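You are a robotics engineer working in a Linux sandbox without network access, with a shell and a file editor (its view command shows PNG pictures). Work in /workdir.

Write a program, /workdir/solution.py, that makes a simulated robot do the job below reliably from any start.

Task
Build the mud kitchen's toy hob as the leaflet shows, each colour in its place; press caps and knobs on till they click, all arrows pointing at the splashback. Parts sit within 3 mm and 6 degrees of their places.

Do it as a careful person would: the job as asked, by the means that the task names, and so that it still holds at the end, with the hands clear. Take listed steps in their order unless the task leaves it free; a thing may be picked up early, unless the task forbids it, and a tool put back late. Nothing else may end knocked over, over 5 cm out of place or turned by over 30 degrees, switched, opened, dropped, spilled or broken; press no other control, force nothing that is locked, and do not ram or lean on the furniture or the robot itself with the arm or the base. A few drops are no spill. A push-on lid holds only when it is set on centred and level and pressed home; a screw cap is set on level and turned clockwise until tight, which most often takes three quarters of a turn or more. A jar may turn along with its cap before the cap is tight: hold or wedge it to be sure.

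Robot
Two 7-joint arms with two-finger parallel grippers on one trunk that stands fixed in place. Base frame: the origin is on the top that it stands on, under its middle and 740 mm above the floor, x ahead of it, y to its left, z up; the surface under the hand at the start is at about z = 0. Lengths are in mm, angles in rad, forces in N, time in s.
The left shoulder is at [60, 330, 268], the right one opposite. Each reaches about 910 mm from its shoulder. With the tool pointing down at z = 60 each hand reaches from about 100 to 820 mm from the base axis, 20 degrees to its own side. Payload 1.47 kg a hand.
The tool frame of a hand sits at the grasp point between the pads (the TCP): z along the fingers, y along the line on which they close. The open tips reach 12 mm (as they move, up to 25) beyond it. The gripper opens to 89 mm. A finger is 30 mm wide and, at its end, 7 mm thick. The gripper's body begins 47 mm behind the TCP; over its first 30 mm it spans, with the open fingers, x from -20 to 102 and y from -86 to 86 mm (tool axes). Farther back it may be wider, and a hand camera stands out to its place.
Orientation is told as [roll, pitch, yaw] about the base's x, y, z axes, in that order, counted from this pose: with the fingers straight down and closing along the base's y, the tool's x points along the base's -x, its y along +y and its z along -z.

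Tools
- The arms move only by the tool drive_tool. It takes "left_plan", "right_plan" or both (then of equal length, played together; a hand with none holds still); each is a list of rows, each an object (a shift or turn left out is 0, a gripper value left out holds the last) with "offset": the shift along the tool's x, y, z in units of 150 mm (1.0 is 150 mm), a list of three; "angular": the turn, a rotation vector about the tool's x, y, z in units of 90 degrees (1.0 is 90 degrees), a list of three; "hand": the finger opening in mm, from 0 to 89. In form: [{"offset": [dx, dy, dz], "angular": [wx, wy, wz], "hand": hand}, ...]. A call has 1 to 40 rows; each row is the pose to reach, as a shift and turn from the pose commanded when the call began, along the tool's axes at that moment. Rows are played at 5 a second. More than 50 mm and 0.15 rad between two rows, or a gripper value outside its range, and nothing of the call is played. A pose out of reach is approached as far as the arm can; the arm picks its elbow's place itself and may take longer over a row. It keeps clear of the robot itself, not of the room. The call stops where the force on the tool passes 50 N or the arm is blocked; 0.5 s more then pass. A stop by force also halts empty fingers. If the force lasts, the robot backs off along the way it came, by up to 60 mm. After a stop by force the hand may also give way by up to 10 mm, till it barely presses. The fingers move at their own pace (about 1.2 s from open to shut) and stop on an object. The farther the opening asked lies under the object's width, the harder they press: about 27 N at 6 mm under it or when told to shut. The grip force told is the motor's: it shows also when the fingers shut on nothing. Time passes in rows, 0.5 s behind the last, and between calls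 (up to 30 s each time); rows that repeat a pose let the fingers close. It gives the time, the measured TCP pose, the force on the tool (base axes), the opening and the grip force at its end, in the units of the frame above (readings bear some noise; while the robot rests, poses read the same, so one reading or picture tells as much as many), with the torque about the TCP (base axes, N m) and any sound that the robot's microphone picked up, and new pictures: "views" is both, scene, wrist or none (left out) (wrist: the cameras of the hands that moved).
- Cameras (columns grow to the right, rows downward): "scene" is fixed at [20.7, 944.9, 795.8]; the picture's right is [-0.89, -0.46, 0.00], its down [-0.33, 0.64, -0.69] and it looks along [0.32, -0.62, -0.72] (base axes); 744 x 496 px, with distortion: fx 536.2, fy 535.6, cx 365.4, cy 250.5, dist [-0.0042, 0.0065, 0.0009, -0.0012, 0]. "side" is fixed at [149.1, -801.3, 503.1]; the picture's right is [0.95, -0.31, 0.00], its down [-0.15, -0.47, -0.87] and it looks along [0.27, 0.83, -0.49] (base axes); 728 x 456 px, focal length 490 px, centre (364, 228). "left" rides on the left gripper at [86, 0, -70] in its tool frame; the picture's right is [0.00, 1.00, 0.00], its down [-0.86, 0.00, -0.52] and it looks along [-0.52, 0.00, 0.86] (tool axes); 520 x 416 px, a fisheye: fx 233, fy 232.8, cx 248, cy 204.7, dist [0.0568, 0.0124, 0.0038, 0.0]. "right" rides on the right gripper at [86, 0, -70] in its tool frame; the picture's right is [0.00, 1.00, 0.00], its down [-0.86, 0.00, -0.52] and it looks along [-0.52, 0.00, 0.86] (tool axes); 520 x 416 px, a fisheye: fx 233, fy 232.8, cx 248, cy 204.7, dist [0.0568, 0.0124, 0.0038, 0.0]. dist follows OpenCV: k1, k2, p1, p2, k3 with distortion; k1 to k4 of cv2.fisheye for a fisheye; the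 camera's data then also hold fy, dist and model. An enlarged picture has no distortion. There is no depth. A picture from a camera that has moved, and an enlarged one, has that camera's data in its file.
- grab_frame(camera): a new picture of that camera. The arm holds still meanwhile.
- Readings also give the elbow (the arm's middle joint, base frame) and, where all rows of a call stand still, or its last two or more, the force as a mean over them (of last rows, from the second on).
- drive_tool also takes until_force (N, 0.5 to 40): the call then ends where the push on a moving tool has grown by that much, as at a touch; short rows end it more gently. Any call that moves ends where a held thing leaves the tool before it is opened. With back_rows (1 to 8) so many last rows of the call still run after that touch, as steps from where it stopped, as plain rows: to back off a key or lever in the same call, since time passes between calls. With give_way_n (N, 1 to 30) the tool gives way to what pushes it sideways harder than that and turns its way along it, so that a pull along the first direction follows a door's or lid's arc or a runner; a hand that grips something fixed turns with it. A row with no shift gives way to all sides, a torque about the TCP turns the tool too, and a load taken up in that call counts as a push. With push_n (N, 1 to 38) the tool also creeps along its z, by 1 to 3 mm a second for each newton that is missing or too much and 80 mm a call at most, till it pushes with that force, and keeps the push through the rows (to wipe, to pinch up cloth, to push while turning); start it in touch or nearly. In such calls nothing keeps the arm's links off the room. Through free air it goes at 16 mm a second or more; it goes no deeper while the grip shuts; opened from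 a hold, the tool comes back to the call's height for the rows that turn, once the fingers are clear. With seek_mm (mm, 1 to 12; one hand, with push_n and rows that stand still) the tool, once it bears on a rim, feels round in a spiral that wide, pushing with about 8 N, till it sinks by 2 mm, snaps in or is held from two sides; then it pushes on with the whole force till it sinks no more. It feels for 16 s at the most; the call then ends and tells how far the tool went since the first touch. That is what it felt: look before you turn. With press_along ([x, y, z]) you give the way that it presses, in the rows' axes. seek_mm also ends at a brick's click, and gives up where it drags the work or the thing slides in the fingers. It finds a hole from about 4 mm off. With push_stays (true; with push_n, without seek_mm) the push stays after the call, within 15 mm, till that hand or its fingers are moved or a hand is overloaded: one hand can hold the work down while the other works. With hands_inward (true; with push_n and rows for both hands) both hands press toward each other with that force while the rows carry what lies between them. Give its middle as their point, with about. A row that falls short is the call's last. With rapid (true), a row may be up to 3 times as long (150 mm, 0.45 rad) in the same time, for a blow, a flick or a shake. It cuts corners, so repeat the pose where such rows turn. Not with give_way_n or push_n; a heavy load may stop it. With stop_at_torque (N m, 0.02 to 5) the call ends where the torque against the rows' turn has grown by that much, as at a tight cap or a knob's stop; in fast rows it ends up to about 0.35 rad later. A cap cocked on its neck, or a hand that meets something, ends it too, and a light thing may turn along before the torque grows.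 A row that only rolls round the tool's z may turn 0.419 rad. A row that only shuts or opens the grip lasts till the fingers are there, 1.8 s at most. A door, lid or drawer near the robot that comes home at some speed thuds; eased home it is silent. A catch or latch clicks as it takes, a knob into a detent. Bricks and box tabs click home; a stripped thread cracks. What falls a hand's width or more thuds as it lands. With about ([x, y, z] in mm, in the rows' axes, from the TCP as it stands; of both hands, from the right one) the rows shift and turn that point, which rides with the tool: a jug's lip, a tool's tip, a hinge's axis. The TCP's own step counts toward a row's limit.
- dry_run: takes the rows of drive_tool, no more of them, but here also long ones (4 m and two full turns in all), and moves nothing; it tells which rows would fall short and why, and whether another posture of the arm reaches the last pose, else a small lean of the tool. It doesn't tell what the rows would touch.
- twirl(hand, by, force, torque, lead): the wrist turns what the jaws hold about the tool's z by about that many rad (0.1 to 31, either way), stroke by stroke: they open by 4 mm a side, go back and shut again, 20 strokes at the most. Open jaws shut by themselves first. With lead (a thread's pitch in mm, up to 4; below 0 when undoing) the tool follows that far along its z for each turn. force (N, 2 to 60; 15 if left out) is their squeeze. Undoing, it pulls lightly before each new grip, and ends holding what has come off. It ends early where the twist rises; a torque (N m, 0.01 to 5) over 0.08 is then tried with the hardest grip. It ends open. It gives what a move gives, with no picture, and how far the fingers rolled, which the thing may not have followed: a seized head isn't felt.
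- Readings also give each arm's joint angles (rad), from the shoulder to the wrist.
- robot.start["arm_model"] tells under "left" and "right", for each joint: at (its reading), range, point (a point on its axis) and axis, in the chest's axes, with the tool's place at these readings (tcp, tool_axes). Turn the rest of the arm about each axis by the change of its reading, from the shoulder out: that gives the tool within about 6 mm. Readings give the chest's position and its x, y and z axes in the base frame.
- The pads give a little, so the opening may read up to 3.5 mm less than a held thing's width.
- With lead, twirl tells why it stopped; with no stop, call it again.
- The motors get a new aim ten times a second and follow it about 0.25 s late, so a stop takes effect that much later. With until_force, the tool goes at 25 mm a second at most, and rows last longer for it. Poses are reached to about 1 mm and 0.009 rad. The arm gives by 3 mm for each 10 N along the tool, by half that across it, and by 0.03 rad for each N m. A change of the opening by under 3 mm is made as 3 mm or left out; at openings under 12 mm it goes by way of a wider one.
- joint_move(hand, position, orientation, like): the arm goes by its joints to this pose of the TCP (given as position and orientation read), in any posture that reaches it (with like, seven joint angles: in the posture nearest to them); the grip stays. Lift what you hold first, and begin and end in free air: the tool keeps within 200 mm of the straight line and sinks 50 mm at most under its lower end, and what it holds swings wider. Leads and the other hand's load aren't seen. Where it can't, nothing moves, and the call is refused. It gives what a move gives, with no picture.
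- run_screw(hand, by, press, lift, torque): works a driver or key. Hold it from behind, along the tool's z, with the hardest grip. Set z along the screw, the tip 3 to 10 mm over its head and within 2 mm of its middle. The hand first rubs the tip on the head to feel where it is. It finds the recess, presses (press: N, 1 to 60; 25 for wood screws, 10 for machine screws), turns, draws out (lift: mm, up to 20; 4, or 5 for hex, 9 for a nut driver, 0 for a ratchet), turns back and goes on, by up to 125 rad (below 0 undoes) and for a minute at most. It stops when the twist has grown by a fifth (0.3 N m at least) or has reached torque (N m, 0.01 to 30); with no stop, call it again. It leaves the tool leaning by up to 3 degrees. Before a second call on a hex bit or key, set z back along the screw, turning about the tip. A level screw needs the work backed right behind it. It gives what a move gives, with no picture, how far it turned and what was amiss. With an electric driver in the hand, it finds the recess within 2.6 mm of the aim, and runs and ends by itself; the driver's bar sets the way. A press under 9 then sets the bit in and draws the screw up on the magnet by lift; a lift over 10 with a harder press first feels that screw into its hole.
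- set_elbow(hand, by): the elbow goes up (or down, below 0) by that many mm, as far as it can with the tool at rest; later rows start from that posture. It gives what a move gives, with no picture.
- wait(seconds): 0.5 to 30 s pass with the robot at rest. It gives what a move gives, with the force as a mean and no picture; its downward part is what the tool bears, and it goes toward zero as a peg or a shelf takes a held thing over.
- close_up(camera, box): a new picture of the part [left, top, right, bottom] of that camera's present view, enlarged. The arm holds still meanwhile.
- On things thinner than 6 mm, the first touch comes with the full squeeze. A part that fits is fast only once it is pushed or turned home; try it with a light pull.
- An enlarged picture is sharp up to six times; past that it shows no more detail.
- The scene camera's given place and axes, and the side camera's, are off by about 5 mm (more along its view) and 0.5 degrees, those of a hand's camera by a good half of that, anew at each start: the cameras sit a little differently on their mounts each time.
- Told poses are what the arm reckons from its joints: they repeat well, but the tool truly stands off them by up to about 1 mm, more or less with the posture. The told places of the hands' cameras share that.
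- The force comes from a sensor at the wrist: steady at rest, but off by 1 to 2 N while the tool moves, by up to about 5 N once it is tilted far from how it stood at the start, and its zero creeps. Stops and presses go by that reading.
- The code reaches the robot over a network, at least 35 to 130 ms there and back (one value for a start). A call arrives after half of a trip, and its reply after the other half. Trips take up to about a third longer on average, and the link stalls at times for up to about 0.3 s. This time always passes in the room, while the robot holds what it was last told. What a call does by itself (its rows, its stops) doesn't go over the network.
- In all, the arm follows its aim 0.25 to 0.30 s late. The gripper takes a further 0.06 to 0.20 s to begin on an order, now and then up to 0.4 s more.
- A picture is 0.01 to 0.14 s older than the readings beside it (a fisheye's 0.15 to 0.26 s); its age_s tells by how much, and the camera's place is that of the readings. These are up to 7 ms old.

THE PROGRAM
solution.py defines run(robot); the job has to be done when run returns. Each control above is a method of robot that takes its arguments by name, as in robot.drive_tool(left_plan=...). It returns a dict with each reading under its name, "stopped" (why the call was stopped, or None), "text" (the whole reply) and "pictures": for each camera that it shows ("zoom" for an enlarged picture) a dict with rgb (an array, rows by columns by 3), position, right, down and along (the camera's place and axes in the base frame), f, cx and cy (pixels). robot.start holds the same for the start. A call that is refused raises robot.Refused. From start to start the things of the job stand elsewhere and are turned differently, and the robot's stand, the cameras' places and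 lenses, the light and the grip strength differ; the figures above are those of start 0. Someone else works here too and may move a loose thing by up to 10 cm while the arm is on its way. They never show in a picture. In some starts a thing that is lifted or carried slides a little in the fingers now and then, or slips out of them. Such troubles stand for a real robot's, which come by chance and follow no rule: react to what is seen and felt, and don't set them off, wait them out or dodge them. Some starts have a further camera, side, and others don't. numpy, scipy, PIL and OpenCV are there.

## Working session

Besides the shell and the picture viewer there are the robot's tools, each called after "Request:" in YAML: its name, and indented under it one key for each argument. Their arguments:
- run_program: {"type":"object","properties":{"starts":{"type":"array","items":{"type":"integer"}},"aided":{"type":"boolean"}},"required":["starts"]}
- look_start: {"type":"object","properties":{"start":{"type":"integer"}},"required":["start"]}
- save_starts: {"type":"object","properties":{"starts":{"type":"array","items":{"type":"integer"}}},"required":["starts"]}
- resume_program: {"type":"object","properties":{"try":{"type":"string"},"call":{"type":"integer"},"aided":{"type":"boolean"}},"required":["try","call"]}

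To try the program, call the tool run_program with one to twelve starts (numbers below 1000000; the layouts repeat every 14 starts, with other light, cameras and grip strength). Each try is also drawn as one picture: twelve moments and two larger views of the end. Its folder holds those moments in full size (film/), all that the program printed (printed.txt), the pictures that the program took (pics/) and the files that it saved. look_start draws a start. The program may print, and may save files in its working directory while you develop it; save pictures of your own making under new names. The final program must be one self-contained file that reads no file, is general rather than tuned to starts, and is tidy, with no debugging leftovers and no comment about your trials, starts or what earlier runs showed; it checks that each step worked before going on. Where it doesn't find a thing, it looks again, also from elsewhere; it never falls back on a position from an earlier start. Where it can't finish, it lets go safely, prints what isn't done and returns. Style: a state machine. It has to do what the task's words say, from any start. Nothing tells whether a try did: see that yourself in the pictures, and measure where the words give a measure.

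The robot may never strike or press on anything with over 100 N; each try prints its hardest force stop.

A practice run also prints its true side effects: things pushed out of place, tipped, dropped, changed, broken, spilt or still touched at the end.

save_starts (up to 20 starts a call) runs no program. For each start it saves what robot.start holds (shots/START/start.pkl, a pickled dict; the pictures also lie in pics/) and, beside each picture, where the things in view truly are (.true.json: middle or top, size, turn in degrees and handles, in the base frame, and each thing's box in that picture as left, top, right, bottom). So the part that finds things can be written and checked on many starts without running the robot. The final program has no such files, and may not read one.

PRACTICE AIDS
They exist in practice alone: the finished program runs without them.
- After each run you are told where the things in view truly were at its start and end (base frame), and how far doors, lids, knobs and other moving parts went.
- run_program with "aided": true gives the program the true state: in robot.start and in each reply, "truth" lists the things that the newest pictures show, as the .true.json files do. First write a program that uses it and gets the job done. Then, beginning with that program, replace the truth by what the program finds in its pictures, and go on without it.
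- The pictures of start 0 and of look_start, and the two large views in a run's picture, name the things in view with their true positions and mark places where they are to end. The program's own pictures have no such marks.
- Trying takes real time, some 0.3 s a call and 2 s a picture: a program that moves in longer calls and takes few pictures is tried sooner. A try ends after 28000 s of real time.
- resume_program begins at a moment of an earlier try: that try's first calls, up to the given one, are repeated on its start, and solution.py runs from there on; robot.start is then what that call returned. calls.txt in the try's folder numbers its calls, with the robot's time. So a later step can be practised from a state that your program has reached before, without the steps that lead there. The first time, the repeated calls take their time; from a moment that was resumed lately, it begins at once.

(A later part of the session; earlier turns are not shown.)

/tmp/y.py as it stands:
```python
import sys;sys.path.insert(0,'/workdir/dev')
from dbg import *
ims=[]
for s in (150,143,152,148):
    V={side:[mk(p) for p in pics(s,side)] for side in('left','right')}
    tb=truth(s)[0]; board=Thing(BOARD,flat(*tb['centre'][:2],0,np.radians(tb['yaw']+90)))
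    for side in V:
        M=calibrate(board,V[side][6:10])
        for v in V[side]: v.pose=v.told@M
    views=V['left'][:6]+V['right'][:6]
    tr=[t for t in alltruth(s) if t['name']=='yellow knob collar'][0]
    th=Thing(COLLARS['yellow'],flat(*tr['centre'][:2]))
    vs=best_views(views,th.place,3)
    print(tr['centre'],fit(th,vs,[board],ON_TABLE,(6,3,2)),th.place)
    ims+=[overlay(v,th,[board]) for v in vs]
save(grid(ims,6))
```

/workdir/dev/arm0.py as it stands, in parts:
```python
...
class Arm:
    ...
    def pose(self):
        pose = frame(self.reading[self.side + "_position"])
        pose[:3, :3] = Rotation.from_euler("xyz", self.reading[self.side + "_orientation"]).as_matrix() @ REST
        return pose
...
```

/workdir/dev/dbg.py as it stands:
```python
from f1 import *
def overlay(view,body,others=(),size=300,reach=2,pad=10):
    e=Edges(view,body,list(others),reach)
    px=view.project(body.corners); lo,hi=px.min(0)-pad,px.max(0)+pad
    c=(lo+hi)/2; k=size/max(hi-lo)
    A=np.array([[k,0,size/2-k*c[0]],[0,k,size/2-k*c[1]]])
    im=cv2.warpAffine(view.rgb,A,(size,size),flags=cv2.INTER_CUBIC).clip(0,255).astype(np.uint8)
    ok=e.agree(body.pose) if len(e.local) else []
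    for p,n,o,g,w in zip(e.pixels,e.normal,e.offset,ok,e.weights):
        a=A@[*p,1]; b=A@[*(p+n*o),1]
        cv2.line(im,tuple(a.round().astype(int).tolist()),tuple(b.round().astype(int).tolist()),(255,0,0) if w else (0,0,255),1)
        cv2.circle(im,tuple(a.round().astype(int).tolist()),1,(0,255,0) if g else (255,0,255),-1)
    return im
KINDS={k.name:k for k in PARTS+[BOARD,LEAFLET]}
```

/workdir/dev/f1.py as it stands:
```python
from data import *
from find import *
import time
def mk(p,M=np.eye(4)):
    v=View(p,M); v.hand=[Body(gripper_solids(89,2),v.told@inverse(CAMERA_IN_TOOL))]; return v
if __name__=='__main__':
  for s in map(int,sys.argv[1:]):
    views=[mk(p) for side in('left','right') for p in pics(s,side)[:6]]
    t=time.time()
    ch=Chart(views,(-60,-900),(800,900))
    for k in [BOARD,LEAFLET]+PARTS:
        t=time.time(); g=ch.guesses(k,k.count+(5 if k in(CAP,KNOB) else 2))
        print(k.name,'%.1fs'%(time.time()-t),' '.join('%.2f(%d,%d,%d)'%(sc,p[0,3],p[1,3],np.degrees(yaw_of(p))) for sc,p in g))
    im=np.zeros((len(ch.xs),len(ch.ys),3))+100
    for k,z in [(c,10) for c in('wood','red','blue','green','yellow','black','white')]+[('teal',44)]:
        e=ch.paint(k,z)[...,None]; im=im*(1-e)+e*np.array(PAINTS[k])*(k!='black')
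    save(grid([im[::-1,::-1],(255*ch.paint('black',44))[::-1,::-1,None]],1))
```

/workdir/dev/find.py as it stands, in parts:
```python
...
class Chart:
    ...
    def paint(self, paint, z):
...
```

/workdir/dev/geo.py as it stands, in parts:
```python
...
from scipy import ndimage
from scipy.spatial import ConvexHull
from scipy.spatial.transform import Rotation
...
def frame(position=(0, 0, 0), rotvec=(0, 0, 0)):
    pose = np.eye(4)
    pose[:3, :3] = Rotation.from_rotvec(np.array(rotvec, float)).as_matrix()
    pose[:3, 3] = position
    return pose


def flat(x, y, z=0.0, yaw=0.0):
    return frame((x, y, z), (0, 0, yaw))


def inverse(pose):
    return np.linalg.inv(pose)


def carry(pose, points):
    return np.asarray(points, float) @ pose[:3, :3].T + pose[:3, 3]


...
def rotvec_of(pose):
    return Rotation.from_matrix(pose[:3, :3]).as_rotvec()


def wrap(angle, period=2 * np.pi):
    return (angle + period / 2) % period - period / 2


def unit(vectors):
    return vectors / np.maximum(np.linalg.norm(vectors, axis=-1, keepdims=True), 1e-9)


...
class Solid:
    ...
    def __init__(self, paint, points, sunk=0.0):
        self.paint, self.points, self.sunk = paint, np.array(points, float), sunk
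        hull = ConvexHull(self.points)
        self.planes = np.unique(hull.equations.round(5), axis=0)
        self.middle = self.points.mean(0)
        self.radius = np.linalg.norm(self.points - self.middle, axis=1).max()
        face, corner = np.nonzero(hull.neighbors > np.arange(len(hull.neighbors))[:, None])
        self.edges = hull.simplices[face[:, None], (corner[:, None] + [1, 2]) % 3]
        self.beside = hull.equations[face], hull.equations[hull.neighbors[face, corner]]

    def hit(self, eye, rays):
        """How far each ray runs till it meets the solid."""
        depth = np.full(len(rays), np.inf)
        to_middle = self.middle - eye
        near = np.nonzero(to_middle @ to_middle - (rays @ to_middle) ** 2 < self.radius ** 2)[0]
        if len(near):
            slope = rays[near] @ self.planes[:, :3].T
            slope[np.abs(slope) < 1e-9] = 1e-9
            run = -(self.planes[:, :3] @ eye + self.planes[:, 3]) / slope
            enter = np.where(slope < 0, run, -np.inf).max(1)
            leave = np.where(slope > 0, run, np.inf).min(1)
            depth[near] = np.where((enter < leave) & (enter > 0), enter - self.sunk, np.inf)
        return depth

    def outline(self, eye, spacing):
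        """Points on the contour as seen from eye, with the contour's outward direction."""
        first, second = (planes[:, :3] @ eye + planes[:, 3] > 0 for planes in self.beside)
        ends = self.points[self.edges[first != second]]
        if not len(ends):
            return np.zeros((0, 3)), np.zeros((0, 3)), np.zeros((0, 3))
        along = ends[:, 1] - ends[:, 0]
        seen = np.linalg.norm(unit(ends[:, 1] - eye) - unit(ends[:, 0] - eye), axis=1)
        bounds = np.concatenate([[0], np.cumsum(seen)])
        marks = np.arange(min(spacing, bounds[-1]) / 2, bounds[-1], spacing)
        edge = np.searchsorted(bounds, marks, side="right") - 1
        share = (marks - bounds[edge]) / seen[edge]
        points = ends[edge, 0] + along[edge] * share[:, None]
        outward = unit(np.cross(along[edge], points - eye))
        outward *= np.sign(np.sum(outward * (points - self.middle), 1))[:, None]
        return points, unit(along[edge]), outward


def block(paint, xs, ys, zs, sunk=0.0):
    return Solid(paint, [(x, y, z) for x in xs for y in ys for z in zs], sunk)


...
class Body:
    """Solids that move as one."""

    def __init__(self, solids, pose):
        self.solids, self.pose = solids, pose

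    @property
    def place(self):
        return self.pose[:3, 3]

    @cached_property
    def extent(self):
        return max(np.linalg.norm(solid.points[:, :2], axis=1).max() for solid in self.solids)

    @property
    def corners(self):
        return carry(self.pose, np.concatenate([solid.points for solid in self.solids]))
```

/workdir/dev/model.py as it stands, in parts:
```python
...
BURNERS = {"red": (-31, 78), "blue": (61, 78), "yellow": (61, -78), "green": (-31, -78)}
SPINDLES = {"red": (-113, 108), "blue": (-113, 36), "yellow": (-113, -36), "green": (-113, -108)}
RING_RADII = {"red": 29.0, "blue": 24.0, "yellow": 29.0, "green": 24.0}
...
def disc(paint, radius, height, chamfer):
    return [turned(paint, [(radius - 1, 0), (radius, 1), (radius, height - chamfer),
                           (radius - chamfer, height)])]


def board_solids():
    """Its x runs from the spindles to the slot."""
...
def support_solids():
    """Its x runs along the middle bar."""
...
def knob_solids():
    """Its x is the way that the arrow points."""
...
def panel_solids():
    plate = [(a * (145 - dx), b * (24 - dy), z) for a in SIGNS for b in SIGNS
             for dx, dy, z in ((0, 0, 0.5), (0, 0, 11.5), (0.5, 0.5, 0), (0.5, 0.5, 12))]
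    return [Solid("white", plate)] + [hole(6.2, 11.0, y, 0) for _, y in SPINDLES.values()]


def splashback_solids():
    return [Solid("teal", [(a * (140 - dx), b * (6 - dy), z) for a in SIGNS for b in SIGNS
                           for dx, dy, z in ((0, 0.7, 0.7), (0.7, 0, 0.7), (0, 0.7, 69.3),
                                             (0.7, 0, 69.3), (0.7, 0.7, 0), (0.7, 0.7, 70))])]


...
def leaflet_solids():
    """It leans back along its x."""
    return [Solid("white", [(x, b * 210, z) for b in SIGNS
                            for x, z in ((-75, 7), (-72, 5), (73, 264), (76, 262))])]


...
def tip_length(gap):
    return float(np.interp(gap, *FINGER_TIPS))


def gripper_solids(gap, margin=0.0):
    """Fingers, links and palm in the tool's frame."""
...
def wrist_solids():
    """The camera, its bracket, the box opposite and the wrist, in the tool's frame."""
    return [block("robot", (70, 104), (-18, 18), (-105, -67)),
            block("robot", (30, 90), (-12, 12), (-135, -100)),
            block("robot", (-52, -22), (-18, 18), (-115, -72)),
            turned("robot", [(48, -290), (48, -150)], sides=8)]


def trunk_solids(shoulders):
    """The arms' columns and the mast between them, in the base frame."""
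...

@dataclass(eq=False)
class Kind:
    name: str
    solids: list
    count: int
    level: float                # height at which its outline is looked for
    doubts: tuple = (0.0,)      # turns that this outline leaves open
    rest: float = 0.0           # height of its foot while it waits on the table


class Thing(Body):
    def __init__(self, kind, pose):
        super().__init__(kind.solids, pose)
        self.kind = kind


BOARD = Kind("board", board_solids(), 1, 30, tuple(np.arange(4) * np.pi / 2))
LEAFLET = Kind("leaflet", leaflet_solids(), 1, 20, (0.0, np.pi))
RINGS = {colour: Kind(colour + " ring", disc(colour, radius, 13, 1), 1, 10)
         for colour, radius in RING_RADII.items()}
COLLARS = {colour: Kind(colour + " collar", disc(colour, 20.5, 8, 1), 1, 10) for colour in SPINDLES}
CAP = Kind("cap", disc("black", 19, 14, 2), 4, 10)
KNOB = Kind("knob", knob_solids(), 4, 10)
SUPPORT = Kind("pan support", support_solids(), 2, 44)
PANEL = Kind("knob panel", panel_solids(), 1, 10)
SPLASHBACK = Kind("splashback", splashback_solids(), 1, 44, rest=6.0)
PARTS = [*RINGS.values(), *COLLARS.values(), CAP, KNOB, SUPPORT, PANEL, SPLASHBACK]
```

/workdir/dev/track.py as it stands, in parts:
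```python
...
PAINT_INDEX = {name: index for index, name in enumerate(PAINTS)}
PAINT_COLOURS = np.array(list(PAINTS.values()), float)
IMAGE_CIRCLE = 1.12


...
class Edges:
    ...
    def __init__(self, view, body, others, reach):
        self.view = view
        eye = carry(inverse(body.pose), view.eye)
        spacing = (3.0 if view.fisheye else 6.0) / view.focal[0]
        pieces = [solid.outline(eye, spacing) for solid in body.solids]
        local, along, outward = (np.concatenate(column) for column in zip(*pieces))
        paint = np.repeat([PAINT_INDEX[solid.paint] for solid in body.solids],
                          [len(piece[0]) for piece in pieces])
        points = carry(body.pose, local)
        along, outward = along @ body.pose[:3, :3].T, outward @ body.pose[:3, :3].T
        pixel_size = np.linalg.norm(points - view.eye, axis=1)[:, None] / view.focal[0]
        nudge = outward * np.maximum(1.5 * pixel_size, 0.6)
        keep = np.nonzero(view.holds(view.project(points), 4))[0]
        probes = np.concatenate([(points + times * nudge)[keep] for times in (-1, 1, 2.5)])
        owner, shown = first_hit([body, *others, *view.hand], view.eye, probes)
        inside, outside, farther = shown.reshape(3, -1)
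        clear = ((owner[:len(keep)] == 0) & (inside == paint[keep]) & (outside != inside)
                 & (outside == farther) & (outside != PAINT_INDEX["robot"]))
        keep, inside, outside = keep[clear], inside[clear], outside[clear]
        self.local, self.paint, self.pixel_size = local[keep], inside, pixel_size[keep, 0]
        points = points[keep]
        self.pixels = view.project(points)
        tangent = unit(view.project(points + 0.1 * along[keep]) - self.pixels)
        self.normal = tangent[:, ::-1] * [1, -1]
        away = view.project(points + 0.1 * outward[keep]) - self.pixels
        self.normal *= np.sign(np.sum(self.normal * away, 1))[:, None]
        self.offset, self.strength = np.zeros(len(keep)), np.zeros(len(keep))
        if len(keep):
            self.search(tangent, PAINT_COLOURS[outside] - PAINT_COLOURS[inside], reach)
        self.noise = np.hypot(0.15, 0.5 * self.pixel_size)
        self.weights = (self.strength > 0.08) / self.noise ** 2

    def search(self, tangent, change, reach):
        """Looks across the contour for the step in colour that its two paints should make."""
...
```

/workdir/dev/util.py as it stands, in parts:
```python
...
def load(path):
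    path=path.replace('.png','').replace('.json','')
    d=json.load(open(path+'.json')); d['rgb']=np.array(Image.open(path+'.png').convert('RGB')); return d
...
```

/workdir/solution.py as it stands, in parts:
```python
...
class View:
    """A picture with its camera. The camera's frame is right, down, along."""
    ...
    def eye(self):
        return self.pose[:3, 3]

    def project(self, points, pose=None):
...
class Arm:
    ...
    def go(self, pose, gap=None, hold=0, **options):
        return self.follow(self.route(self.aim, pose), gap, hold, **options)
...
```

View /tmp/a.png

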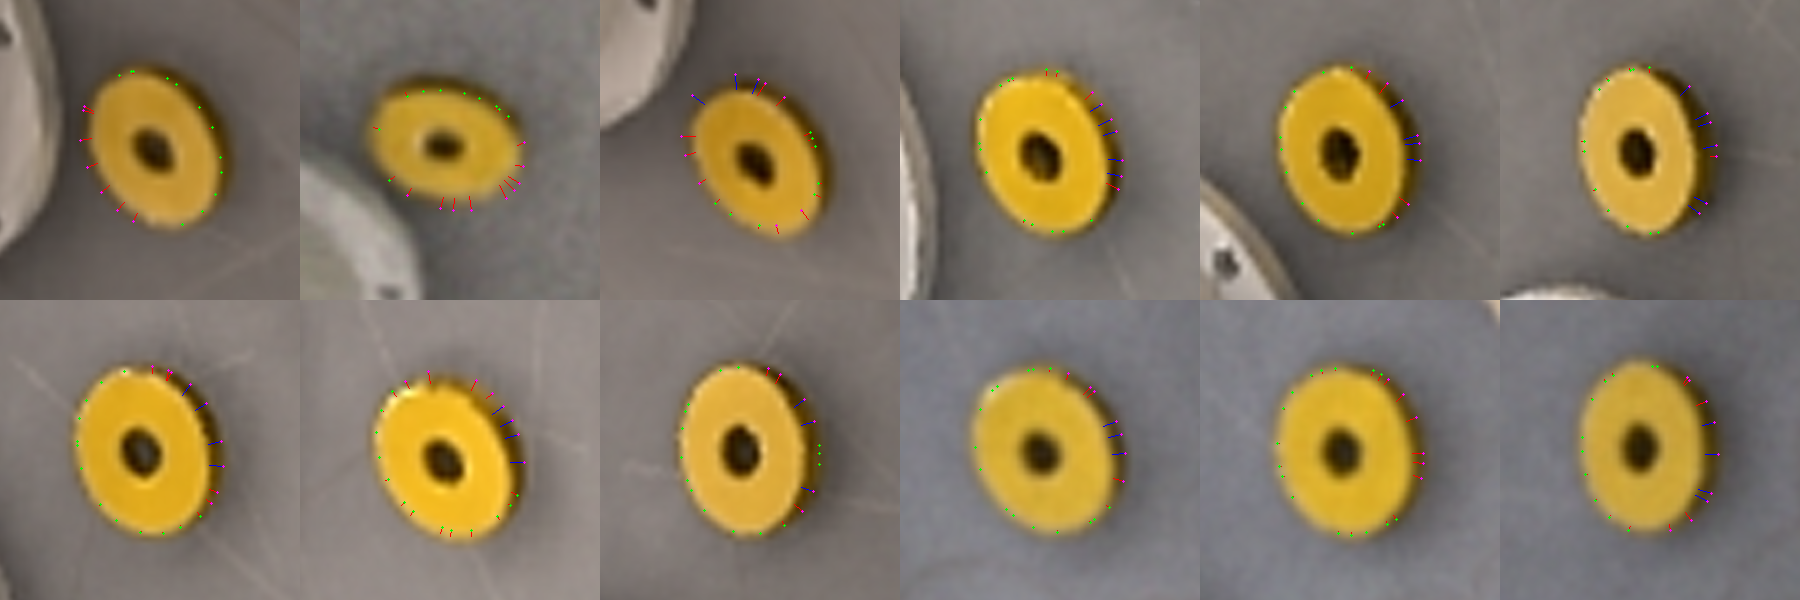

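```bash
cd /workdir/dev; python3 - <<'E'
g=open('geo.py').read()
old=g[g.index('    def outline(self'):g.index('def block(')]
new='''    def outline(self, eye, spacing):
        """Points on the contour as seen from eye, its run, its outward direction, the face inside."""
        first, second = (planes[:, :3] @ eye + planes[:, 3] > 0 for planes in self.beside)
        ends = self.points[self.edges[first != second]]
        if not len(ends):
            return [np.zeros((0, 3))] * 4
        faces = np.where(first[:, None], *self.beside)[first != second, :3]
        along = ends[:, 1] - ends[:, 0]
        seen = np.linalg.norm(unit(ends[:, 1] - eye) - unit(ends[:, 0] - eye), axis=1)
        bounds = np.concatenate([[0], np.cumsum(seen)])
        marks = np.arange(min(spacing, bounds[-1]) / 2, bounds[-1], spacing)
        edge = np.searchsorted(bounds, marks, side="right") - 1
        points = ends[edge, 0] + along[edge] * ((marks - bounds[edge]) / seen[edge])[:, None]
        outward = unit(np.cross(along[edge], points - eye))
        outward *= np.sign(np.sum(outward * (points - self.middle), 1))[:, None]
        return points, unit(along[edge]), outward, faces[edge]


'''
g=g.replace(old,new); open('geo.py','w').write(g)
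t=open('track.py').read()
t=t.replace("local, along, outward = (np","local, along, outward, faces = (np")
t=t.replace('''        clear = ((owner[:len(keep)] == 0) & (inside == paint[keep]) & (outside != inside)
                 & (outside == farther) & (outside != PAINT_INDEX["robot"]))
        keep, inside, outside = keep[clear], inside[clear], outside[clear]
        self.local, self.paint, self.pixel_size = local[keep], inside, pixel_size[keep, 0]
''','''        light = np.interp(faces[keep] @ body.pose[2, :3], (0, 0.7), (SHADE, 1))
        change = PAINT_COLOURS[outside] - PAINT_COLOURS[inside] * light[:, None]
        clear = ((owner[:len(keep)] == 0) & (inside == paint[keep]) & (outside != inside)
                 & (outside == farther) & (outside != PAINT_INDEX["robot"])
                 & (np.linalg.norm(change, axis=1) > 25))
        keep = keep[clear]
        self.local, self.pixel_size = local[keep], pixel_size[keep, 0]
''')
t=t.replace("self.search(tangent, PAINT_COLOURS[outside] - PAINT_COLOURS[inside], reach)","self.search(tangent, change[clear], reach)")
t=t.replace("IMAGE_CIRCLE = 1.12\n","SHADE = 0.6             # how much light an upright face gets\nIMAGE_CIRCLE = 1.12     # in focal lengths, where a fisheye's picture ends\n")
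open('track.py','w').write(t)
E
python3 /tmp/y.py; python3 f2.py 140 143 145 148 > /tmp/o1 & python3 f2.py 150 151 152 153 > /tmp/o2; wait; cat /tmp/o1 /tmp/o2 | cut -c1-200
```

```text
[73.0, 233.0, 4.0] 0.8064516129032258 [ 71.96 232.8    0.  ]
[166.0, 324.0, 4.0] 0.8769230769230769 [164.45 325.06   0.  ]
[185.0, 294.0, 4.0] 0.8260869565217391 [182.46 295.37   0.  ]
[207.0, 320.0, 4.0] 0.927536231884058 [206.11 319.52   0.  ]
140 board [398.0, 143.0] 1.0 0.60/0.89(398,146,2) 0.27/0.56(401,74,2) 0.27/0.56(396,218,2) l [-1.1  1.   2.8] [397.  145.1] r [-0.9  2.3  2.2] [397.4 143.9] 
  leaflet 0.91/0.58(694,100,0) 0.67/0.41(694,205,0) 0.57/0.37(694,-41,0) n 20 worst [('knob', 0.77), ('splashback', 0.8)] best false [('cap', 0.44)] 10s
   errs [(2.2, 'blue burner ring'), (1.9, 'white knob panel')]
143 board [404.0, 152.0] 0.0 0.46/0.88(404,155,-0) 0.28/0.56(404,84,-0) 0.21/0.55(403,229,1) l [1.  1.2 3.4] [403.1 152.9] r [-0.   1.6  5.5] [403.9 152.3] 
  leaflet 0.97/0.51(687,204,1) 0.66/0.36(686,311,1) 0.64/0.31(689,89,1) n 20 worst [('splashback', 0.76), ('red collar', 0.78)] best false [('cap', 0.44)] 9s
   errs [(1.9, 'blue knob collar'), (1.8, 'yellow knob collar')]
145 board [356.0, 208.0] -1.0 0.62/0.89(356,209,-1) 0.32/0.55(357,278,-1) 0.29/0.89(355,209,179) l [-0.6  3.1 -5.3] [356.  207.9] r [-0.1  0.2 -5.3] [356.1 208. ] 
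  leaflet 0.93/0.28(618,231,3) 0.27/0.28(594,217,-178) 0.26/0.31(681,326,133) n 20 worst [('splashback', 0.82), ('knob', 0.85)] best false [('cap', 0.42)] 9s
   errs [(1.3, 'yellow burner ring'), (1.3, 'red knob collar')]
148 board [421.0, 232.0] -2.0 0.71/0.90(421,230,-2) 0.35/0.54(424,302,-2) 0.31/0.90(421,230,178) l [-1.7 -0.2  0.1] [420.6 231.8] r [-1.4  1.1 -4. ] [421.2 231.9] 
  leaflet 0.98/0.50(679,195,1) 0.96/0.30(679,196,1) 0.61/0.35(677,344,1) n 20 worst [('red ring', 0.77), ('knob', 0.8)] best false [('cap', 0.41)] 9s
   errs [(2.2, 'green burner ring'), (1.9, 'red burner ring')]
150 board [385.0, 200.0] 0.0 0.61/0.92(384,204,0) 0.31/0.92(384,204,-180) 0.26/0.54(383,276,1) l [2.9 0.6 1. ] [384.9 198.7] r [3.8 0.5 5.5] [385.4 199.4] 
  leaflet 0.73/0.56(677,120,4) 0.49/0.33(688,-28,4) 0.45/0.41(668,263,4) n 20 worst [('cap', 0.78), ('yellow collar', 0.81)] best false [('cap', 0.47)] 9s
   errs [(3.4, 'black burner cap'), (2.8, 'blue knob collar')]
151 board [399.0, 241.0] -2.0 0.54/0.91(395,240,-2) 0.25/0.56(392,168,-2) 0.24/0.54(397,311,-1) l [ 4.8  0.2 -3.5] [399.2 241.6] r [ 1.3  1.1 -4.5] [399.5 242.1] 
  leaflet 0.87/0.41(676,169,1) 0.46/0.31(673,313,1) 0.26/0.41(664,166,-175) n 20 worst [('pan support', 0.77), ('splashback', 0.78)] best false [('knob', 0.4)] 9s
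   errs [(2.0, 'yellow knob collar'), (1.9, 'blue knob collar')]
152 board [411.0, 162.0] -3.0 0.47/0.87(413,163,-3) 0.28/0.54(408,92,-3) 0.26/0.87(411,162,177) l [-0.9  1.2  5.3] [410.4 162. ] r [0.7 2.  2. ] [410.6 162.5] 
  leaflet 0.98/0.53(669,107,-2) 0.58/0.38(675,240,-3) 0.51/0.31(663,-34,-3) n 20 worst [('splashback', 0.67), ('yellow ring', 0.8)] best false [('cap', 0.42)] 9s
   errs [(2.9, 'yellow knob collar'), (2.2, 'blue knob collar')]
153 board [385.0, 250.0] 0.0 0.49/0.87(386,254,-0) 0.25/0.87(386,254,180) 0.24/0.54(386,328,-0) l [-1.2  1.9  5.6] [385.5 250.9] r [-0.6 -6.7  1. ] [385.1 251. ] 
  leaflet 0.96/0.52(646,166,2) 0.55/0.36(641,314,2) 0.55/0.36(651,48,2) n 20 worst [('splashback', 0.71), ('yellow ring', 0.72)] best false [('cap', 0.36)] 9s
   errs [(1.9, 'yellow burner ring'), (1.9, 'blue burner ring')]
```

```bash
cd /workdir/dev; cat > build.py <<'E'
import sys
final='final' in sys.argv
mods=[a for a in sys.argv[1:] if a!='final'] or ['geo','track','model','find','arm','plan','job']
out=[]
for m in mods:
    t=open(f'/workdir/dev/{m}.py').read()
    out.append('\n'.join(l for l in t.split('\n') if not l.endswith('# dev') and not (final and l.endswith('# dbg'))).strip('\n'))
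if not final: out.append(open('/workdir/dev/hooks.py').read())
open('/workdir/solution.py','w').write('\n\n\n'.join(out)+'\n')
E
cat > hooks.py <<'E'
import sys, pickle, time
np.set_printoptions(precision=2, suppress=True, linewidth=200, legacy="1.25")
LOG = open('log.txt', 'w', buffering=1)
def log(*a):
    print(*[round(float(x), 2) if isinstance(x, (float, np.floating)) else x for x in a], file=LOG)
def pp(p): return '(%.1f %.1f %.1f|%.1f %.1f %.1f)' % (*p[:3, 3], *np.degrees(Rotation.from_matrix(p[:3, :3]).as_euler('xyz')))
class Spy:
    def __init__(self, robot): self.robot, self.start, self.n, self.t0 = robot, robot.start, 0, time.time()
    def __getattr__(self, name):
        f = getattr(self.robot, name)
        if name == 'Refused': return f
        def call(**k):
            r = f(**k); self.n += 1
            if name in ('grab_frame', 'close_up'): log('   #%d %s' % (self.n, name)); return r
            side = k.get('hand') or ('left' if 'left_plan' in k else 'right')
            if name == 'dry_run': log('   #%d dry' % self.n, r['text'][:150]); return r
            extra = {a: b for a, b in r.items() if not a.startswith(('left_', 'right_', 'chest')) and a not in ('text', 'pictures', 'time', 'stopped', 'truth')}
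            opts = {a: b for a, b in k.items() if a in ('until_force', 'push_n', 'seek_mm', 'give_way_n')}
            log('   #%d t%.0f/%.0f %s %s n%d' % (self.n, r['time'], time.time() - self.t0, name[:5], side[0], len(k.get(side + '_plan', ()))), opts or '', r[side + '_position'], 'F', r[side + '_contact_force'], 'g', r[side + '_finger_gap'], r[side + '_finger_force'],
                'J', np.array(r[side + '_joint angles'])[[2, 4, 6]], r['stopped'] or '', extra or '')
            for l in r['text'].split('\n'):
                if 'short' in l or 'sound' in l or 'seek' in l: log('      ', l[:300])
            return r
        return call
_run = run
def run(robot):
    _run(Spy(robot))
E
python3 - <<'E'
g=open('geo.py').read()
g=g.replace('''        self.edges = hull.simplices''','''        self.triangles = self.points[hull.simplices[hull.equations[:, 2] > -0.9]]
        self.edges = hull.simplices''')
g=g.replace('''    def hit(self, eye, rays):''','''    @cached_property
    def skin(self):
        """Points spread over all faces but the bottom."""
        spacing = np.clip(self.radius / 20, 3, 10)
        steps = int(2 * self.radius / spacing) + 2
        shares = np.array([(a, b, steps - a - b) for a in range(steps + 1)
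                           for b in range(steps + 1 - a)]) / steps
        points = np.concatenate([self.points, (shares @ self.triangles).reshape(-1, 3)])
        return points[np.unique((points / spacing).round(), axis=0, return_index=True)[1]]

    def distance(self, points):
        """How far the nearest of the points lies outside, at least."""
        return (points @ self.planes[:, :3].T + self.planes[:, 3]).max(1).min(initial=np.inf)

    def hit(self, eye, rays):''')
g+='''
    @property
    def skin(self):
        return carry(self.pose, np.concatenate([solid.skin for solid in self.solids if not solid.sunk]))
'''
g=g.replace('''def wrap(''','''def raised(pose, by):
    return flat(0, 0, by) @ pose


def wrap(''')
open('geo.py','w').write(g)
m=open('model.py').read()
m=m[:m.index('@dataclass(eq=False)')]
m+='''@dataclass(eq=False)
class Kind:
    """A sort of thing. Its own heights count from its foot; the fingers close along its y."""
    name: str
    solids: list
    level: float                    # height at which its outline is looked for
    count: int = 1
    doubts: tuple = (0.0,)          # turns that this outline leaves open
    rest: float = 0.0               # how high its foot is while it waits on the table
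    width: float = 0.0              # between the pads
    faces: tuple = (0.0, 0.0)       # the heights between which the pads may take it
    grips: tuple = (0.0,)           # turns at which they may
    spins: tuple = (0.0,)           # turns that leave it the same
    entry: float = 0.0              # how high its foot is as it meets its peg or hole
    seat: float = 0.0               # and when it is home
    clicks: bool = False


class Thing(Body):
    def __init__(self, kind, pose):
        super().__init__(kind.solids, pose)
        self.kind = kind


ANY_WAY = tuple(np.radians(np.arange(0, 360, 10)))
EITHER_WAY = (0.0, np.pi)
BESIDE_BLADE = tuple(turn for turn in ANY_WAY if abs(wrap(turn, np.pi)) < 0.9)

BOARD = Kind("board", board_solids(), 30, doubts=ANY_WAY[::9])
LEAFLET = Kind("leaflet", leaflet_solids(), 20, doubts=EITHER_WAY)
RINGS = {colour: Kind(colour + " ring", disc(colour, radius, 13, 1), 10, width=2 * radius,
                      faces=(2.5, 13), spins=ANY_WAY, entry=57.3, seat=34)
         for colour, radius in RING_RADII.items()}
CAP = Kind("cap", disc("black", 19, 14, 2), 10, count=4, width=38, faces=(3, 12),
           spins=ANY_WAY, entry=57.3, seat=47, clicks=True)
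SUPPORT = Kind("pan support", support_solids(), 44, count=2, width=10, faces=(33, 48),
               spins=EITHER_WAY, entry=34, seat=20)
SPLASHBACK = Kind("splashback", splashback_solids(), 44, rest=6, width=12, faces=(40, 70),
                  spins=EITHER_WAY, entry=34, seat=14)
PANEL = Kind("knob panel", panel_solids(), 10, width=48, faces=(2.5, 12),
             spins=EITHER_WAY, entry=66, seat=34)
COLLARS = {colour: Kind(colour + " collar", disc(colour, 20.5, 8, 1), 10, width=41,
                        faces=(2, 8), spins=ANY_WAY, entry=66, seat=46)
           for colour in SPINDLES}
KNOB = Kind("knob", knob_solids(), 10, count=4, width=30, faces=(3, 12),
            grips=BESIDE_BLADE, entry=66, seat=54, clicks=True)
PARTS = [*RINGS.values(), CAP, SUPPORT, SPLASHBACK, PANEL, *COLLARS.values(), KNOB]


@dataclass(eq=False)
class Step:
    """One part to go on, and its place on the board."""
    kind: Kind
    x: float
    y: float
    yaw: float = 0.0

    @property
    def pose(self):
        return flat(self.x, self.y, self.kind.seat, self.yaw)


LEAFLET_STEPS = [
    *(Step(RINGS[colour], *place) for colour, place in BURNERS.items()),
    *(Step(CAP, *place) for place in BURNERS.values()),
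    *(Step(SUPPORT, 15, y, np.pi / 2) for y in (78, -78)),
    Step(SPLASHBACK, 128.7, 0, np.pi / 2),
    Step(PANEL, -113, 0, np.pi / 2),
    *(Step(COLLARS[colour], *place) for colour, place in SPINDLES.items()),
    *(Step(KNOB, *place) for place in SPINDLES.values()),
]
'''
open('model.py','w').write(m)
E
cat > arm.py <<'E'
from find import *  # dev
# ---------------------------------------------------------------- an arm

OPEN = 89.0
ROW_SHIFT, ROW_TURN = 45.0, 0.135
INNER_RADIUS = 270.0                    # routes keep this far from the arm's column
TOOL_AT_REST = np.diag([-1.0, 1.0, -1.0])


def tool_pose(position, heading, lean=0.0):
    """Fingers down, the camera's side toward heading, the wrist leaning that way by lean."""
    return flat(*position, heading) @ frame(rotvec=(0, lean, 0)) @ np.diag([1, -1, -1, 1])


def heading_of(tool):
    return np.arctan2(tool[0, 1], -tool[1, 1])


def lean_of(tool):
    return np.arcsin(-tool[2, 0])


def rows_between(start, end, shift):
    """Poses on the straight way to end, at most shift apart."""
    way = inverse(start) @ end
    offset, turn = way[:3, 3], rotvec_of(way)
    count = int(np.ceil(max(np.linalg.norm(offset) / shift, np.linalg.norm(turn) / ROW_TURN, 1)))
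    return [start @ frame(offset * k / count, turn * k / count) for k in range(1, count + 1)]


class Arm:
    """One arm with its gripper and camera. Its turn is the tool's heading less the arm's azimuth."""

    def __init__(self, robot, side):
        self.robot, self.side, self.reading = robot, side, robot.start
        self.shoulder = np.add(robot.start["chest position"], robot.start["arm_model"][side]["point"][0])
        self.outward = np.sign(self.shoulder[1])
        self.aim = self.pose
        self.mount = np.eye(4)

    def read(self, name):
        return self.reading[f"{self.side}_{name}"]

    @property
    def pose(self):
        pose = frame(self.read("position"))
        pose[:3, :3] = Rotation.from_euler("xyz", self.read("orientation")).as_matrix() @ TOOL_AT_REST
        return pose

    def polar(self, point):
        dx, dy = point[:2] - self.shoulder[:2]
        return np.arctan2(dy, dx), np.hypot(dx, dy)

    def turn_at(self, tool):
        return wrap(heading_of(tool) - self.polar(tool[:3, 3])[0])

    def station(self, azimuth, radius, z, turn):
        x, y = self.shoulder[:2] + radius * np.array([np.cos(azimuth), np.sin(azimuth)])
        return tool_pose((x, y, z), azimuth + turn)

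    def strain(self, tool):
        """0 for an easy pose, 1 at the limit of the arm's reach or of its wrist's turn."""
        wrist = carry(tool, (0, 0, -270))
        azimuth, radius = self.polar(wrist)
        return max(0, (np.linalg.norm(wrist - self.shoulder) - 600) / 90, (250 - radius) / 60,
                   (abs(wrap(heading_of(tool) - azimuth)) - 1.6) / 1.0, (abs(azimuth) - 1.7) / 0.5)

    def route(self, start, end, z):
        """Poses from start up to z, across in front of the column, and down to end."""
        (from_azimuth, from_radius), (to_azimuth, to_radius) = (self.polar(p[:3, 3]) for p in (start, end))
        share = np.linspace(0, 1, 400)
        sweep = np.clip(abs(to_azimuth - from_azimuth), 1e-3, 2.2)
        straight = np.sin(sweep) / (np.sin((1 - share) * sweep) / from_radius + np.sin(share * sweep) / to_radius)
        inner = np.minimum(np.minimum(from_radius + 600 * share, to_radius + 600 * (1 - share)), INNER_RADIUS)
        radius, azimuth = np.maximum(straight, inner), from_azimuth + (to_azimuth - from_azimuth) * share
        path = np.column_stack([self.shoulder[0] + radius * np.cos(azimuth),
                                self.shoulder[1] + radius * np.sin(azimuth),
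                                np.interp(share, (0, 1), (max(z, start[2, 3]), max(z, end[2, 3]))),
                                azimuth + np.interp(share, (0, 1), (self.turn_at(start), self.turn_at(end))),
                                np.interp(share, (0, 1), (lean_of(start), lean_of(end)))])
        steps = np.abs(np.diff(path, axis=0))
        effort = np.maximum(np.linalg.norm(steps[:, :3], axis=1) / ROW_SHIFT,
                            np.linalg.norm(steps[:, 3:], axis=1) / ROW_TURN)
        effort = np.concatenate([[0], np.cumsum(effort + 1e-6)])
        marks = np.linspace(0, effort[-1], int(effort[-1]) + 2)
        across = [tool_pose(row[:3], *row[3:]) for row in
                  np.column_stack([np.interp(marks, effort, column) for column in path.T])]
        up, down = rows_between(start, across[0], 25), rows_between(across[-1], end, 25)
        return [*up, across[0], *across[1:], across[-1], *down]

    def drive(self, poses, gap=None, **options):
        """Moves through the poses and tells whether it reached the last."""
        poses = list(poses)
        while poses:
            ways = [inverse(self.aim) @ pose for pose in poses[:40]]
            count = next((k for k, way in enumerate(ways) if np.linalg.norm(rotvec_of(way)) > 2.9), len(ways))
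            rows = [{"offset": (way[:3, 3] / 150).tolist(), "angular": (rotvec_of(way) / (np.pi / 2)).tolist(),
                     **({} if gap is None else {"hand": float(gap)})} for way in ways[:count]]
            self.reading = self.robot.drive_tool(**{self.side + "_plan": rows}, **options)
            self.aim, poses = poses[count - 1], poses[count:]
            miss = inverse(self.aim) @ self.pose
            if self.reading["stopped"] or np.linalg.norm(miss[:3, 3]) > 4 or np.linalg.norm(rotvec_of(miss)) > 0.04:
                self.aim = self.pose
                return False
            self.aim = self.aim @ frame(0.25 * miss[:3, 3], 0.25 * rotvec_of(miss))
        return True

    def travel(self, end, z, gap=None):
        return self.drive([*self.route(self.aim, end, z), end], gap)

    def move(self, end, shift=25, gap=None, **options):
        return self.drive([*rows_between(self.aim, end, shift), end], gap, **options)

    def set_gap(self, gap):
        self.drive([self.aim], gap)

    def unwind(self, tool):
        """Goes by the joints to a pose, into the posture with the elbow up."""
        azimuth, turn = self.polar(tool[:3, 3])[0], self.turn_at(tool)
        like = (-self.outward * azimuth, -0.3, 0, 2.2, 0, 1.25, self.outward * turn)
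        angles = Rotation.from_matrix(tool[:3, :3] @ TOOL_AT_REST).as_euler("xyz")
        self.reading = self.robot.joint_move(hand=self.side, position=tool[:3, 3].tolist(),
                                             orientation=angles.tolist(), like=[float(q) for q in like])
        self.aim = self.pose

    def view_of(self, picture):
        return View(picture, self.mount, [Body(gripper_solids(self.read("finger_gap"), 1.5), self.pose)])

    def look(self):
        return self.view_of(self.robot.grab_frame(camera=self.side)["pictures"][self.side])

    def zoom(self, view, points):
        """An enlarged picture of the part of the present view that shows the points."""
        pixels = view.project(points)
        middle, half = (pixels.min(0) + pixels.max(0)) / 2, max(np.ptp(pixels, axis=0).max() / 2 + 10, 45)
        half = min(half, view.size.min() / 2)
        middle = np.clip(middle, half, view.size - half)
        box = [int(edge) for edge in (*(middle - half), *(middle + half))]
        return self.view_of(self.robot.close_up(camera=self.side, box=box)["pictures"]["zoom"])
E
cat > plan.py <<'E'
from arm import *  # dev
# ---------------------------------------------------------------- planning

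LEANS = np.radians([0, 12, -12, 24, -24])
FINGER_ROOM = 6.0       # each finger stands this far off a part before and after the grip
HOVER = 75.0            # how far above its grip the hand looks at a part


def grip_on(kind, turn, lean, along=0.0):
    """The tool's pose in a part's frame, with the fingers' lowest corner as deep as it may go."""
    low, high = kind.faces
    corner = min(15, 0.4 * (high - low) / max(abs(np.tan(lean)), 1e-3))
    way = np.sign(lean)
    tip = tip_length(kind.width - 3)
    return flat(0, 0, 0, turn) @ tool_pose((along + way * corner, 0, low), 0, lean) @ flat(-15 * way, 0, -tip)


class Room:
    """What the hand has to keep clear of: low things to pass over and tall ones to pass by."""

    def __init__(self, low, tall):
        self.low, self.tall = (np.concatenate([body.skin for body in bodies]) for bodies in (low, tall))
        self.points = np.concatenate([self.low, self.tall])

    @staticmethod
    def clearance(bodies, tool, points):
        """bodies are given in the tool's frame."""
        near = points[np.linalg.norm(points[:, :2] - tool[:2, 3], axis=1) < 200]
        return min(solid.distance(local) for body in bodies
                   for local in [carry(inverse(tool @ body.pose), near)] for solid in body.solids)

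    def elbow_room(self, hand, tool, floor):
        """How far the hand keeps from everything that stands higher than floor."""
        return self.clearance([hand], tool, self.points[self.points[:, 2] > floor])

    def travel_height(self, arm, start, end, bodies):
        """The lowest height at which the bodies get across untouched, or None."""
        corners = np.concatenate([body.corners for body in bodies])
        offsets = np.concatenate([corners @ pose[:3, :3].T for pose in (start, end)])
        offsets = offsets[offsets[:, 2] < 45]
        track = np.array([pose[:2, 3] for pose in arm.route(start, end, 0)])
        near = cKDTree(track).query(self.low[:, :2])[0] < np.linalg.norm(offsets[:, :2], axis=1).max() + 30
        lowest = self.low[near, 2].max(initial=0) + 15 - offsets[:, 2].min()
        for z in np.arange(lowest, 340, 50):
            if all(self.clearance(bodies, pose, self.tall) > 4 for pose in arm.route(start, end, z)):
                return z
        return None


def hand_body(gap):
    return Body(gripper_solids(gap) + wrist_solids(), np.eye(4))


@dataclass
class Plan:
    arm: Arm
    grip: np.ndarray        # the tool in the frame of the part as it lies
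    spin: np.ndarray        # how the part is to be turned from its goal's pose
    cost: float


def plans(arms, room, part, goal):
    """Ways to bring a part to a goal, the best first."""
    kind = part.kind
    hand = hand_body(kind.width + 2 * FINGER_ROOM)

    def ends(pose, grip):
        """For each arm the cost of taking the part at pose so, by the part's spins."""
        costs = np.full((len(arms), len(kind.spins)), np.inf)
        for index, spin in enumerate(kind.spins):
            tool = pose @ flat(0, 0, 0, spin) @ grip
            strains = np.array([max(arm.strain(tool), arm.strain(raised(tool, HOVER))) for arm in arms])
            if strains.min() < 1:
                space = room.elbow_room(hand, tool, pose[2, 3] + kind.faces[0] - 1)
                if space > 0.5:
                    turns = np.array([abs(arm.turn_at(tool)) for arm in arms])
                    costs[:, index] = np.where(strains < 1, strains ** 2 + 0.1 * turns + 6 / (min(space, 20) + 1), np.inf)
        return costs

    found = []
    for lean in LEANS:
        for turn in kind.grips:
            grip = grip_on(kind, turn, lean)
            take, give = ends(part.pose, grip), ends(goal, grip)
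            for index, arm in enumerate(arms):
                for first in np.argsort(take[index])[:3]:
                    for second in np.argsort(give[index])[:3]:
                        cost = take[index, first] + give[index, second] + 5 * abs(lean)
                        if np.isfinite(cost):
                            before, after = kind.spins[first], kind.spins[second]
                            found.append(Plan(arm, flat(0, 0, 0, before) @ grip, flat(0, 0, 0, after - before), cost))
    return sorted(found, key=lambda plan: plan.cost)
E
sed -i 's/from scipy.spatial import ConvexHull/from scipy.spatial import ConvexHull, cKDTree/' geo.py
cat > p1.py <<'E'
from dbg import *
from plan import *
import pickle,time
np.set_printoptions(legacy="1.25")
class R: pass
def world(s):
    r=R(); r.start=pickle.load(open(f'/workdir/shots/{s}/start.pkl','rb'))
    arms=[Arm(r,k) for k in('left','right')]
    th=[Thing(KINDS[n],p) for n,p in pickle.load(open(f'/tmp/found{s}.pkl','rb'))]
    return arms,th[0],th[1],th[2:]
if __name__=='__main__':
  for s in map(int,sys.argv[1:]):
    arms,board,leaf,loose=world(s); trunk=Body(trunk_solids([a.shoulder for a in arms]),np.eye(4)); done=[]; t0=time.time(); out=[]
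    for i,st in enumerate(LEAFLET_STEPS):
        goal=board.pose@st.pose
        c=sorted([t for t in loose if t.kind is st.kind],key=lambda t:t.place[1])
        rank=sum((board.pose@o.pose)[1,3]<goal[1,3] for o in LEAFLET_STEPS[i:] if o.kind is st.kind)
        part=c[min(rank,len(c)-1)]; loose.remove(part)
        room=Room([board]+loose+done,[leaf,trunk])
        P=plans(arms,room,part,goal); z=None
        for k,p in enumerate(P[:10]):
            a,b=part.pose@p.grip,goal@p.spin@p.grip
            z=room.travel_height(p.arm,a,raised(b,st.kind.entry-st.kind.seat+10),[hand_body(st.kind.width),Body(st.kind.solids,inverse(p.grip))])
            if z: break
        out.append('%s:%s'%(st.kind.name[:8],'NONE%s'%part.place[:2].round() if not z else '%s%d/%.1f/%d%s'%(p.arm.side[0],round(np.degrees(lean_of(p.grip))),p.cost,z,'*'*k)))
        done.append(Thing(st.kind,goal))
    print(s,'%.0fs'%(time.time()-t0),' '.join(out))
E
python3 p1.py 0 3 5 8 >/tmp/o1 & python3 p1.py 10 11 12 13 > /tmp/o2; wait; cat /tmp/o1 /tmp/o2
```

```text
0 20s red ring:l0/0.6/105 blue rin:l0/0.6/98 yellow r:l0/0.6/96 green ri:l0/0.6/107 cap:r0/1.0/108 cap:l0/0.6/103 cap:r0/0.7/108 cap:l0/0.6/108 pan supp:l0/1.5/138 pan supp:r0/1.5/140 splashba:r0/2.0/147 knob pan:l0/1.1/109 red coll:l12/2.3/111 blue col:l24/3.2/113 yellow c:l0/1.5/109 green co:l0/0.9/109 knob:l0/1.0/110 knob:l0/1.5/124 knob:l0/0.8/124 knob:l0/0.7/110
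3 23s red ring:r0/1.0/105 blue rin:l0/0.7/98 yellow r:l0/1.3/96 green ri:r0/0.7/107 cap:l0/0.8/108 cap:l12/1.6/110 cap:r0/0.6/108 cap:l0/0.6/108 pan supp:l0/1.6/138 pan supp:r0/1.5/148 splashba:r12/3.1/150 knob pan:l0/1.1/109 red coll:l0/0.7/109 blue col:r12/2.6/111****** yellow c:l24/3.3/113 green co:l0/0.9/109 knob:l0/0.9/110 knob:l0/0.8/124 knob:l0/0.8/124 knob:l0/0.8/124
5 25s red ring:l0/0.6/105 blue rin:r-24/2.8/111********* yellow r:l0/0.6/96 green ri:r0/0.6/106 cap:l0/0.6/108 cap:l0/1.1/103 cap:l0/0.6/99 cap:r0/0.6/108 pan supp:l0/1.5/138 pan supp:r0/1.5/140 splashba:r-12/2.8/150 knob pan:l0/1.4/124 red coll:l12/1.7/111 blue col:l0/1.4/109 yellow c:l12/2.5/111 green co:l0/0.8/109 knob:l12/1.7/113 knob:l24/3.6/130 knob:l0/0.9/124 knob:l0/0.9/124
8 19s red ring:l0/0.7/105 blue rin:l0/0.6/98 yellow r:l0/0.7/96 green ri:r0/1.0/106 cap:l0/0.7/108 cap:l24/2.8/112 cap:l0/0.6/108 cap:l0/0.6/108 pan supp:l0/1.6/138 pan supp:l0/1.5/148 splashba:l-12/3.0/150 knob pan:l0/1.1/108 red coll:l0/0.6/109 blue col:l0/0.8/109 yellow c:r0/1.6/109* green co:l0/0.8/109 knob:l0/0.7/110 knob:l0/1.7/124 knob:l0/1.0/124 knob:r0/0.8/124
10 20s red ring:l0/0.6/105 blue rin:l0/0.7/98 yellow r:l0/0.6/96 green ri:l0/0.7/106 cap:l0/0.6/108 cap:l24/2.8/112 cap:l0/0.6/99 cap:r0/1.0/108 pan supp:l0/1.5/138 pan supp:r0/1.5/148 splashba:l0/1.9/147 knob pan:l0/1.1/108 red coll:l0/1.0/109 blue col:l0/0.9/109 yellow c:l24/3.5/113 green co:l0/0.8/109 knob:l0/1.0/110 knob:l0/0.9/124 knob:l0/0.8/124 knob:r0/0.8/124
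11 19s red ring:l0/0.6/105 blue rin:l0/0.6/98 yellow r:l0/0.6/96 green ri:l0/0.6/106 cap:l0/0.6/108 cap:l12/2.4/110 cap:l0/0.6/99 cap:r0/0.6/108 pan supp:l0/1.6/138 pan supp:l0/1.5/148 splashba:l0/1.2/147 knob pan:l0/1.2/109 red coll:l0/1.6/109 blue col:l0/0.8/109 yellow c:l0/0.8/109 green co:r0/1.5/109 knob:l0/0.8/110 knob:l12/1.7/126 knob:l0/0.8/124 knob:l0/0.8/124
12 21s red ring:l0/0.6/105 blue rin:l0/0.6/98 yellow r:l0/0.7/96 green ri:l0/0.6/106 cap:l24/2.8/112 cap:l0/0.7/108 cap:l0/0.6/99 cap:r0/1.8/108 pan supp:l0/1.6/138 pan supp:r0/1.5/148 splashba:r-12/2.8/200 knob pan:l0/1.1/108 red coll:r0/1.3/109 blue col:l0/1.6/109 yellow c:r12/2.3/111********* green co:l0/0.8/109 knob:l0/0.7/110 knob:l0/1.0/124 knob:l0/0.8/124 knob:r0/0.7/124
13 21s red ring:l0/0.6/96 blue rin:l0/0.6/98 yellow r:l0/0.6/96 green ri:l0/0.6/107 cap:l24/3.1/112******** cap:l0/0.6/103 cap:l0/0.6/99 cap:l0/1.5/108 pan supp:l0/1.6/138 pan supp:l0/1.5/148 splashba:l-12/3.3/150 knob pan:l0/1.4/109 red coll:l0/1.0/109 blue col:l12/1.8/111 yellow c:l0/1.2/109 green co:l0/0.8/109 knob:l0/1.1/110 knob:NONE[207. 372.] knob:l0/0.7/124 knob:r0/0.7/110
```

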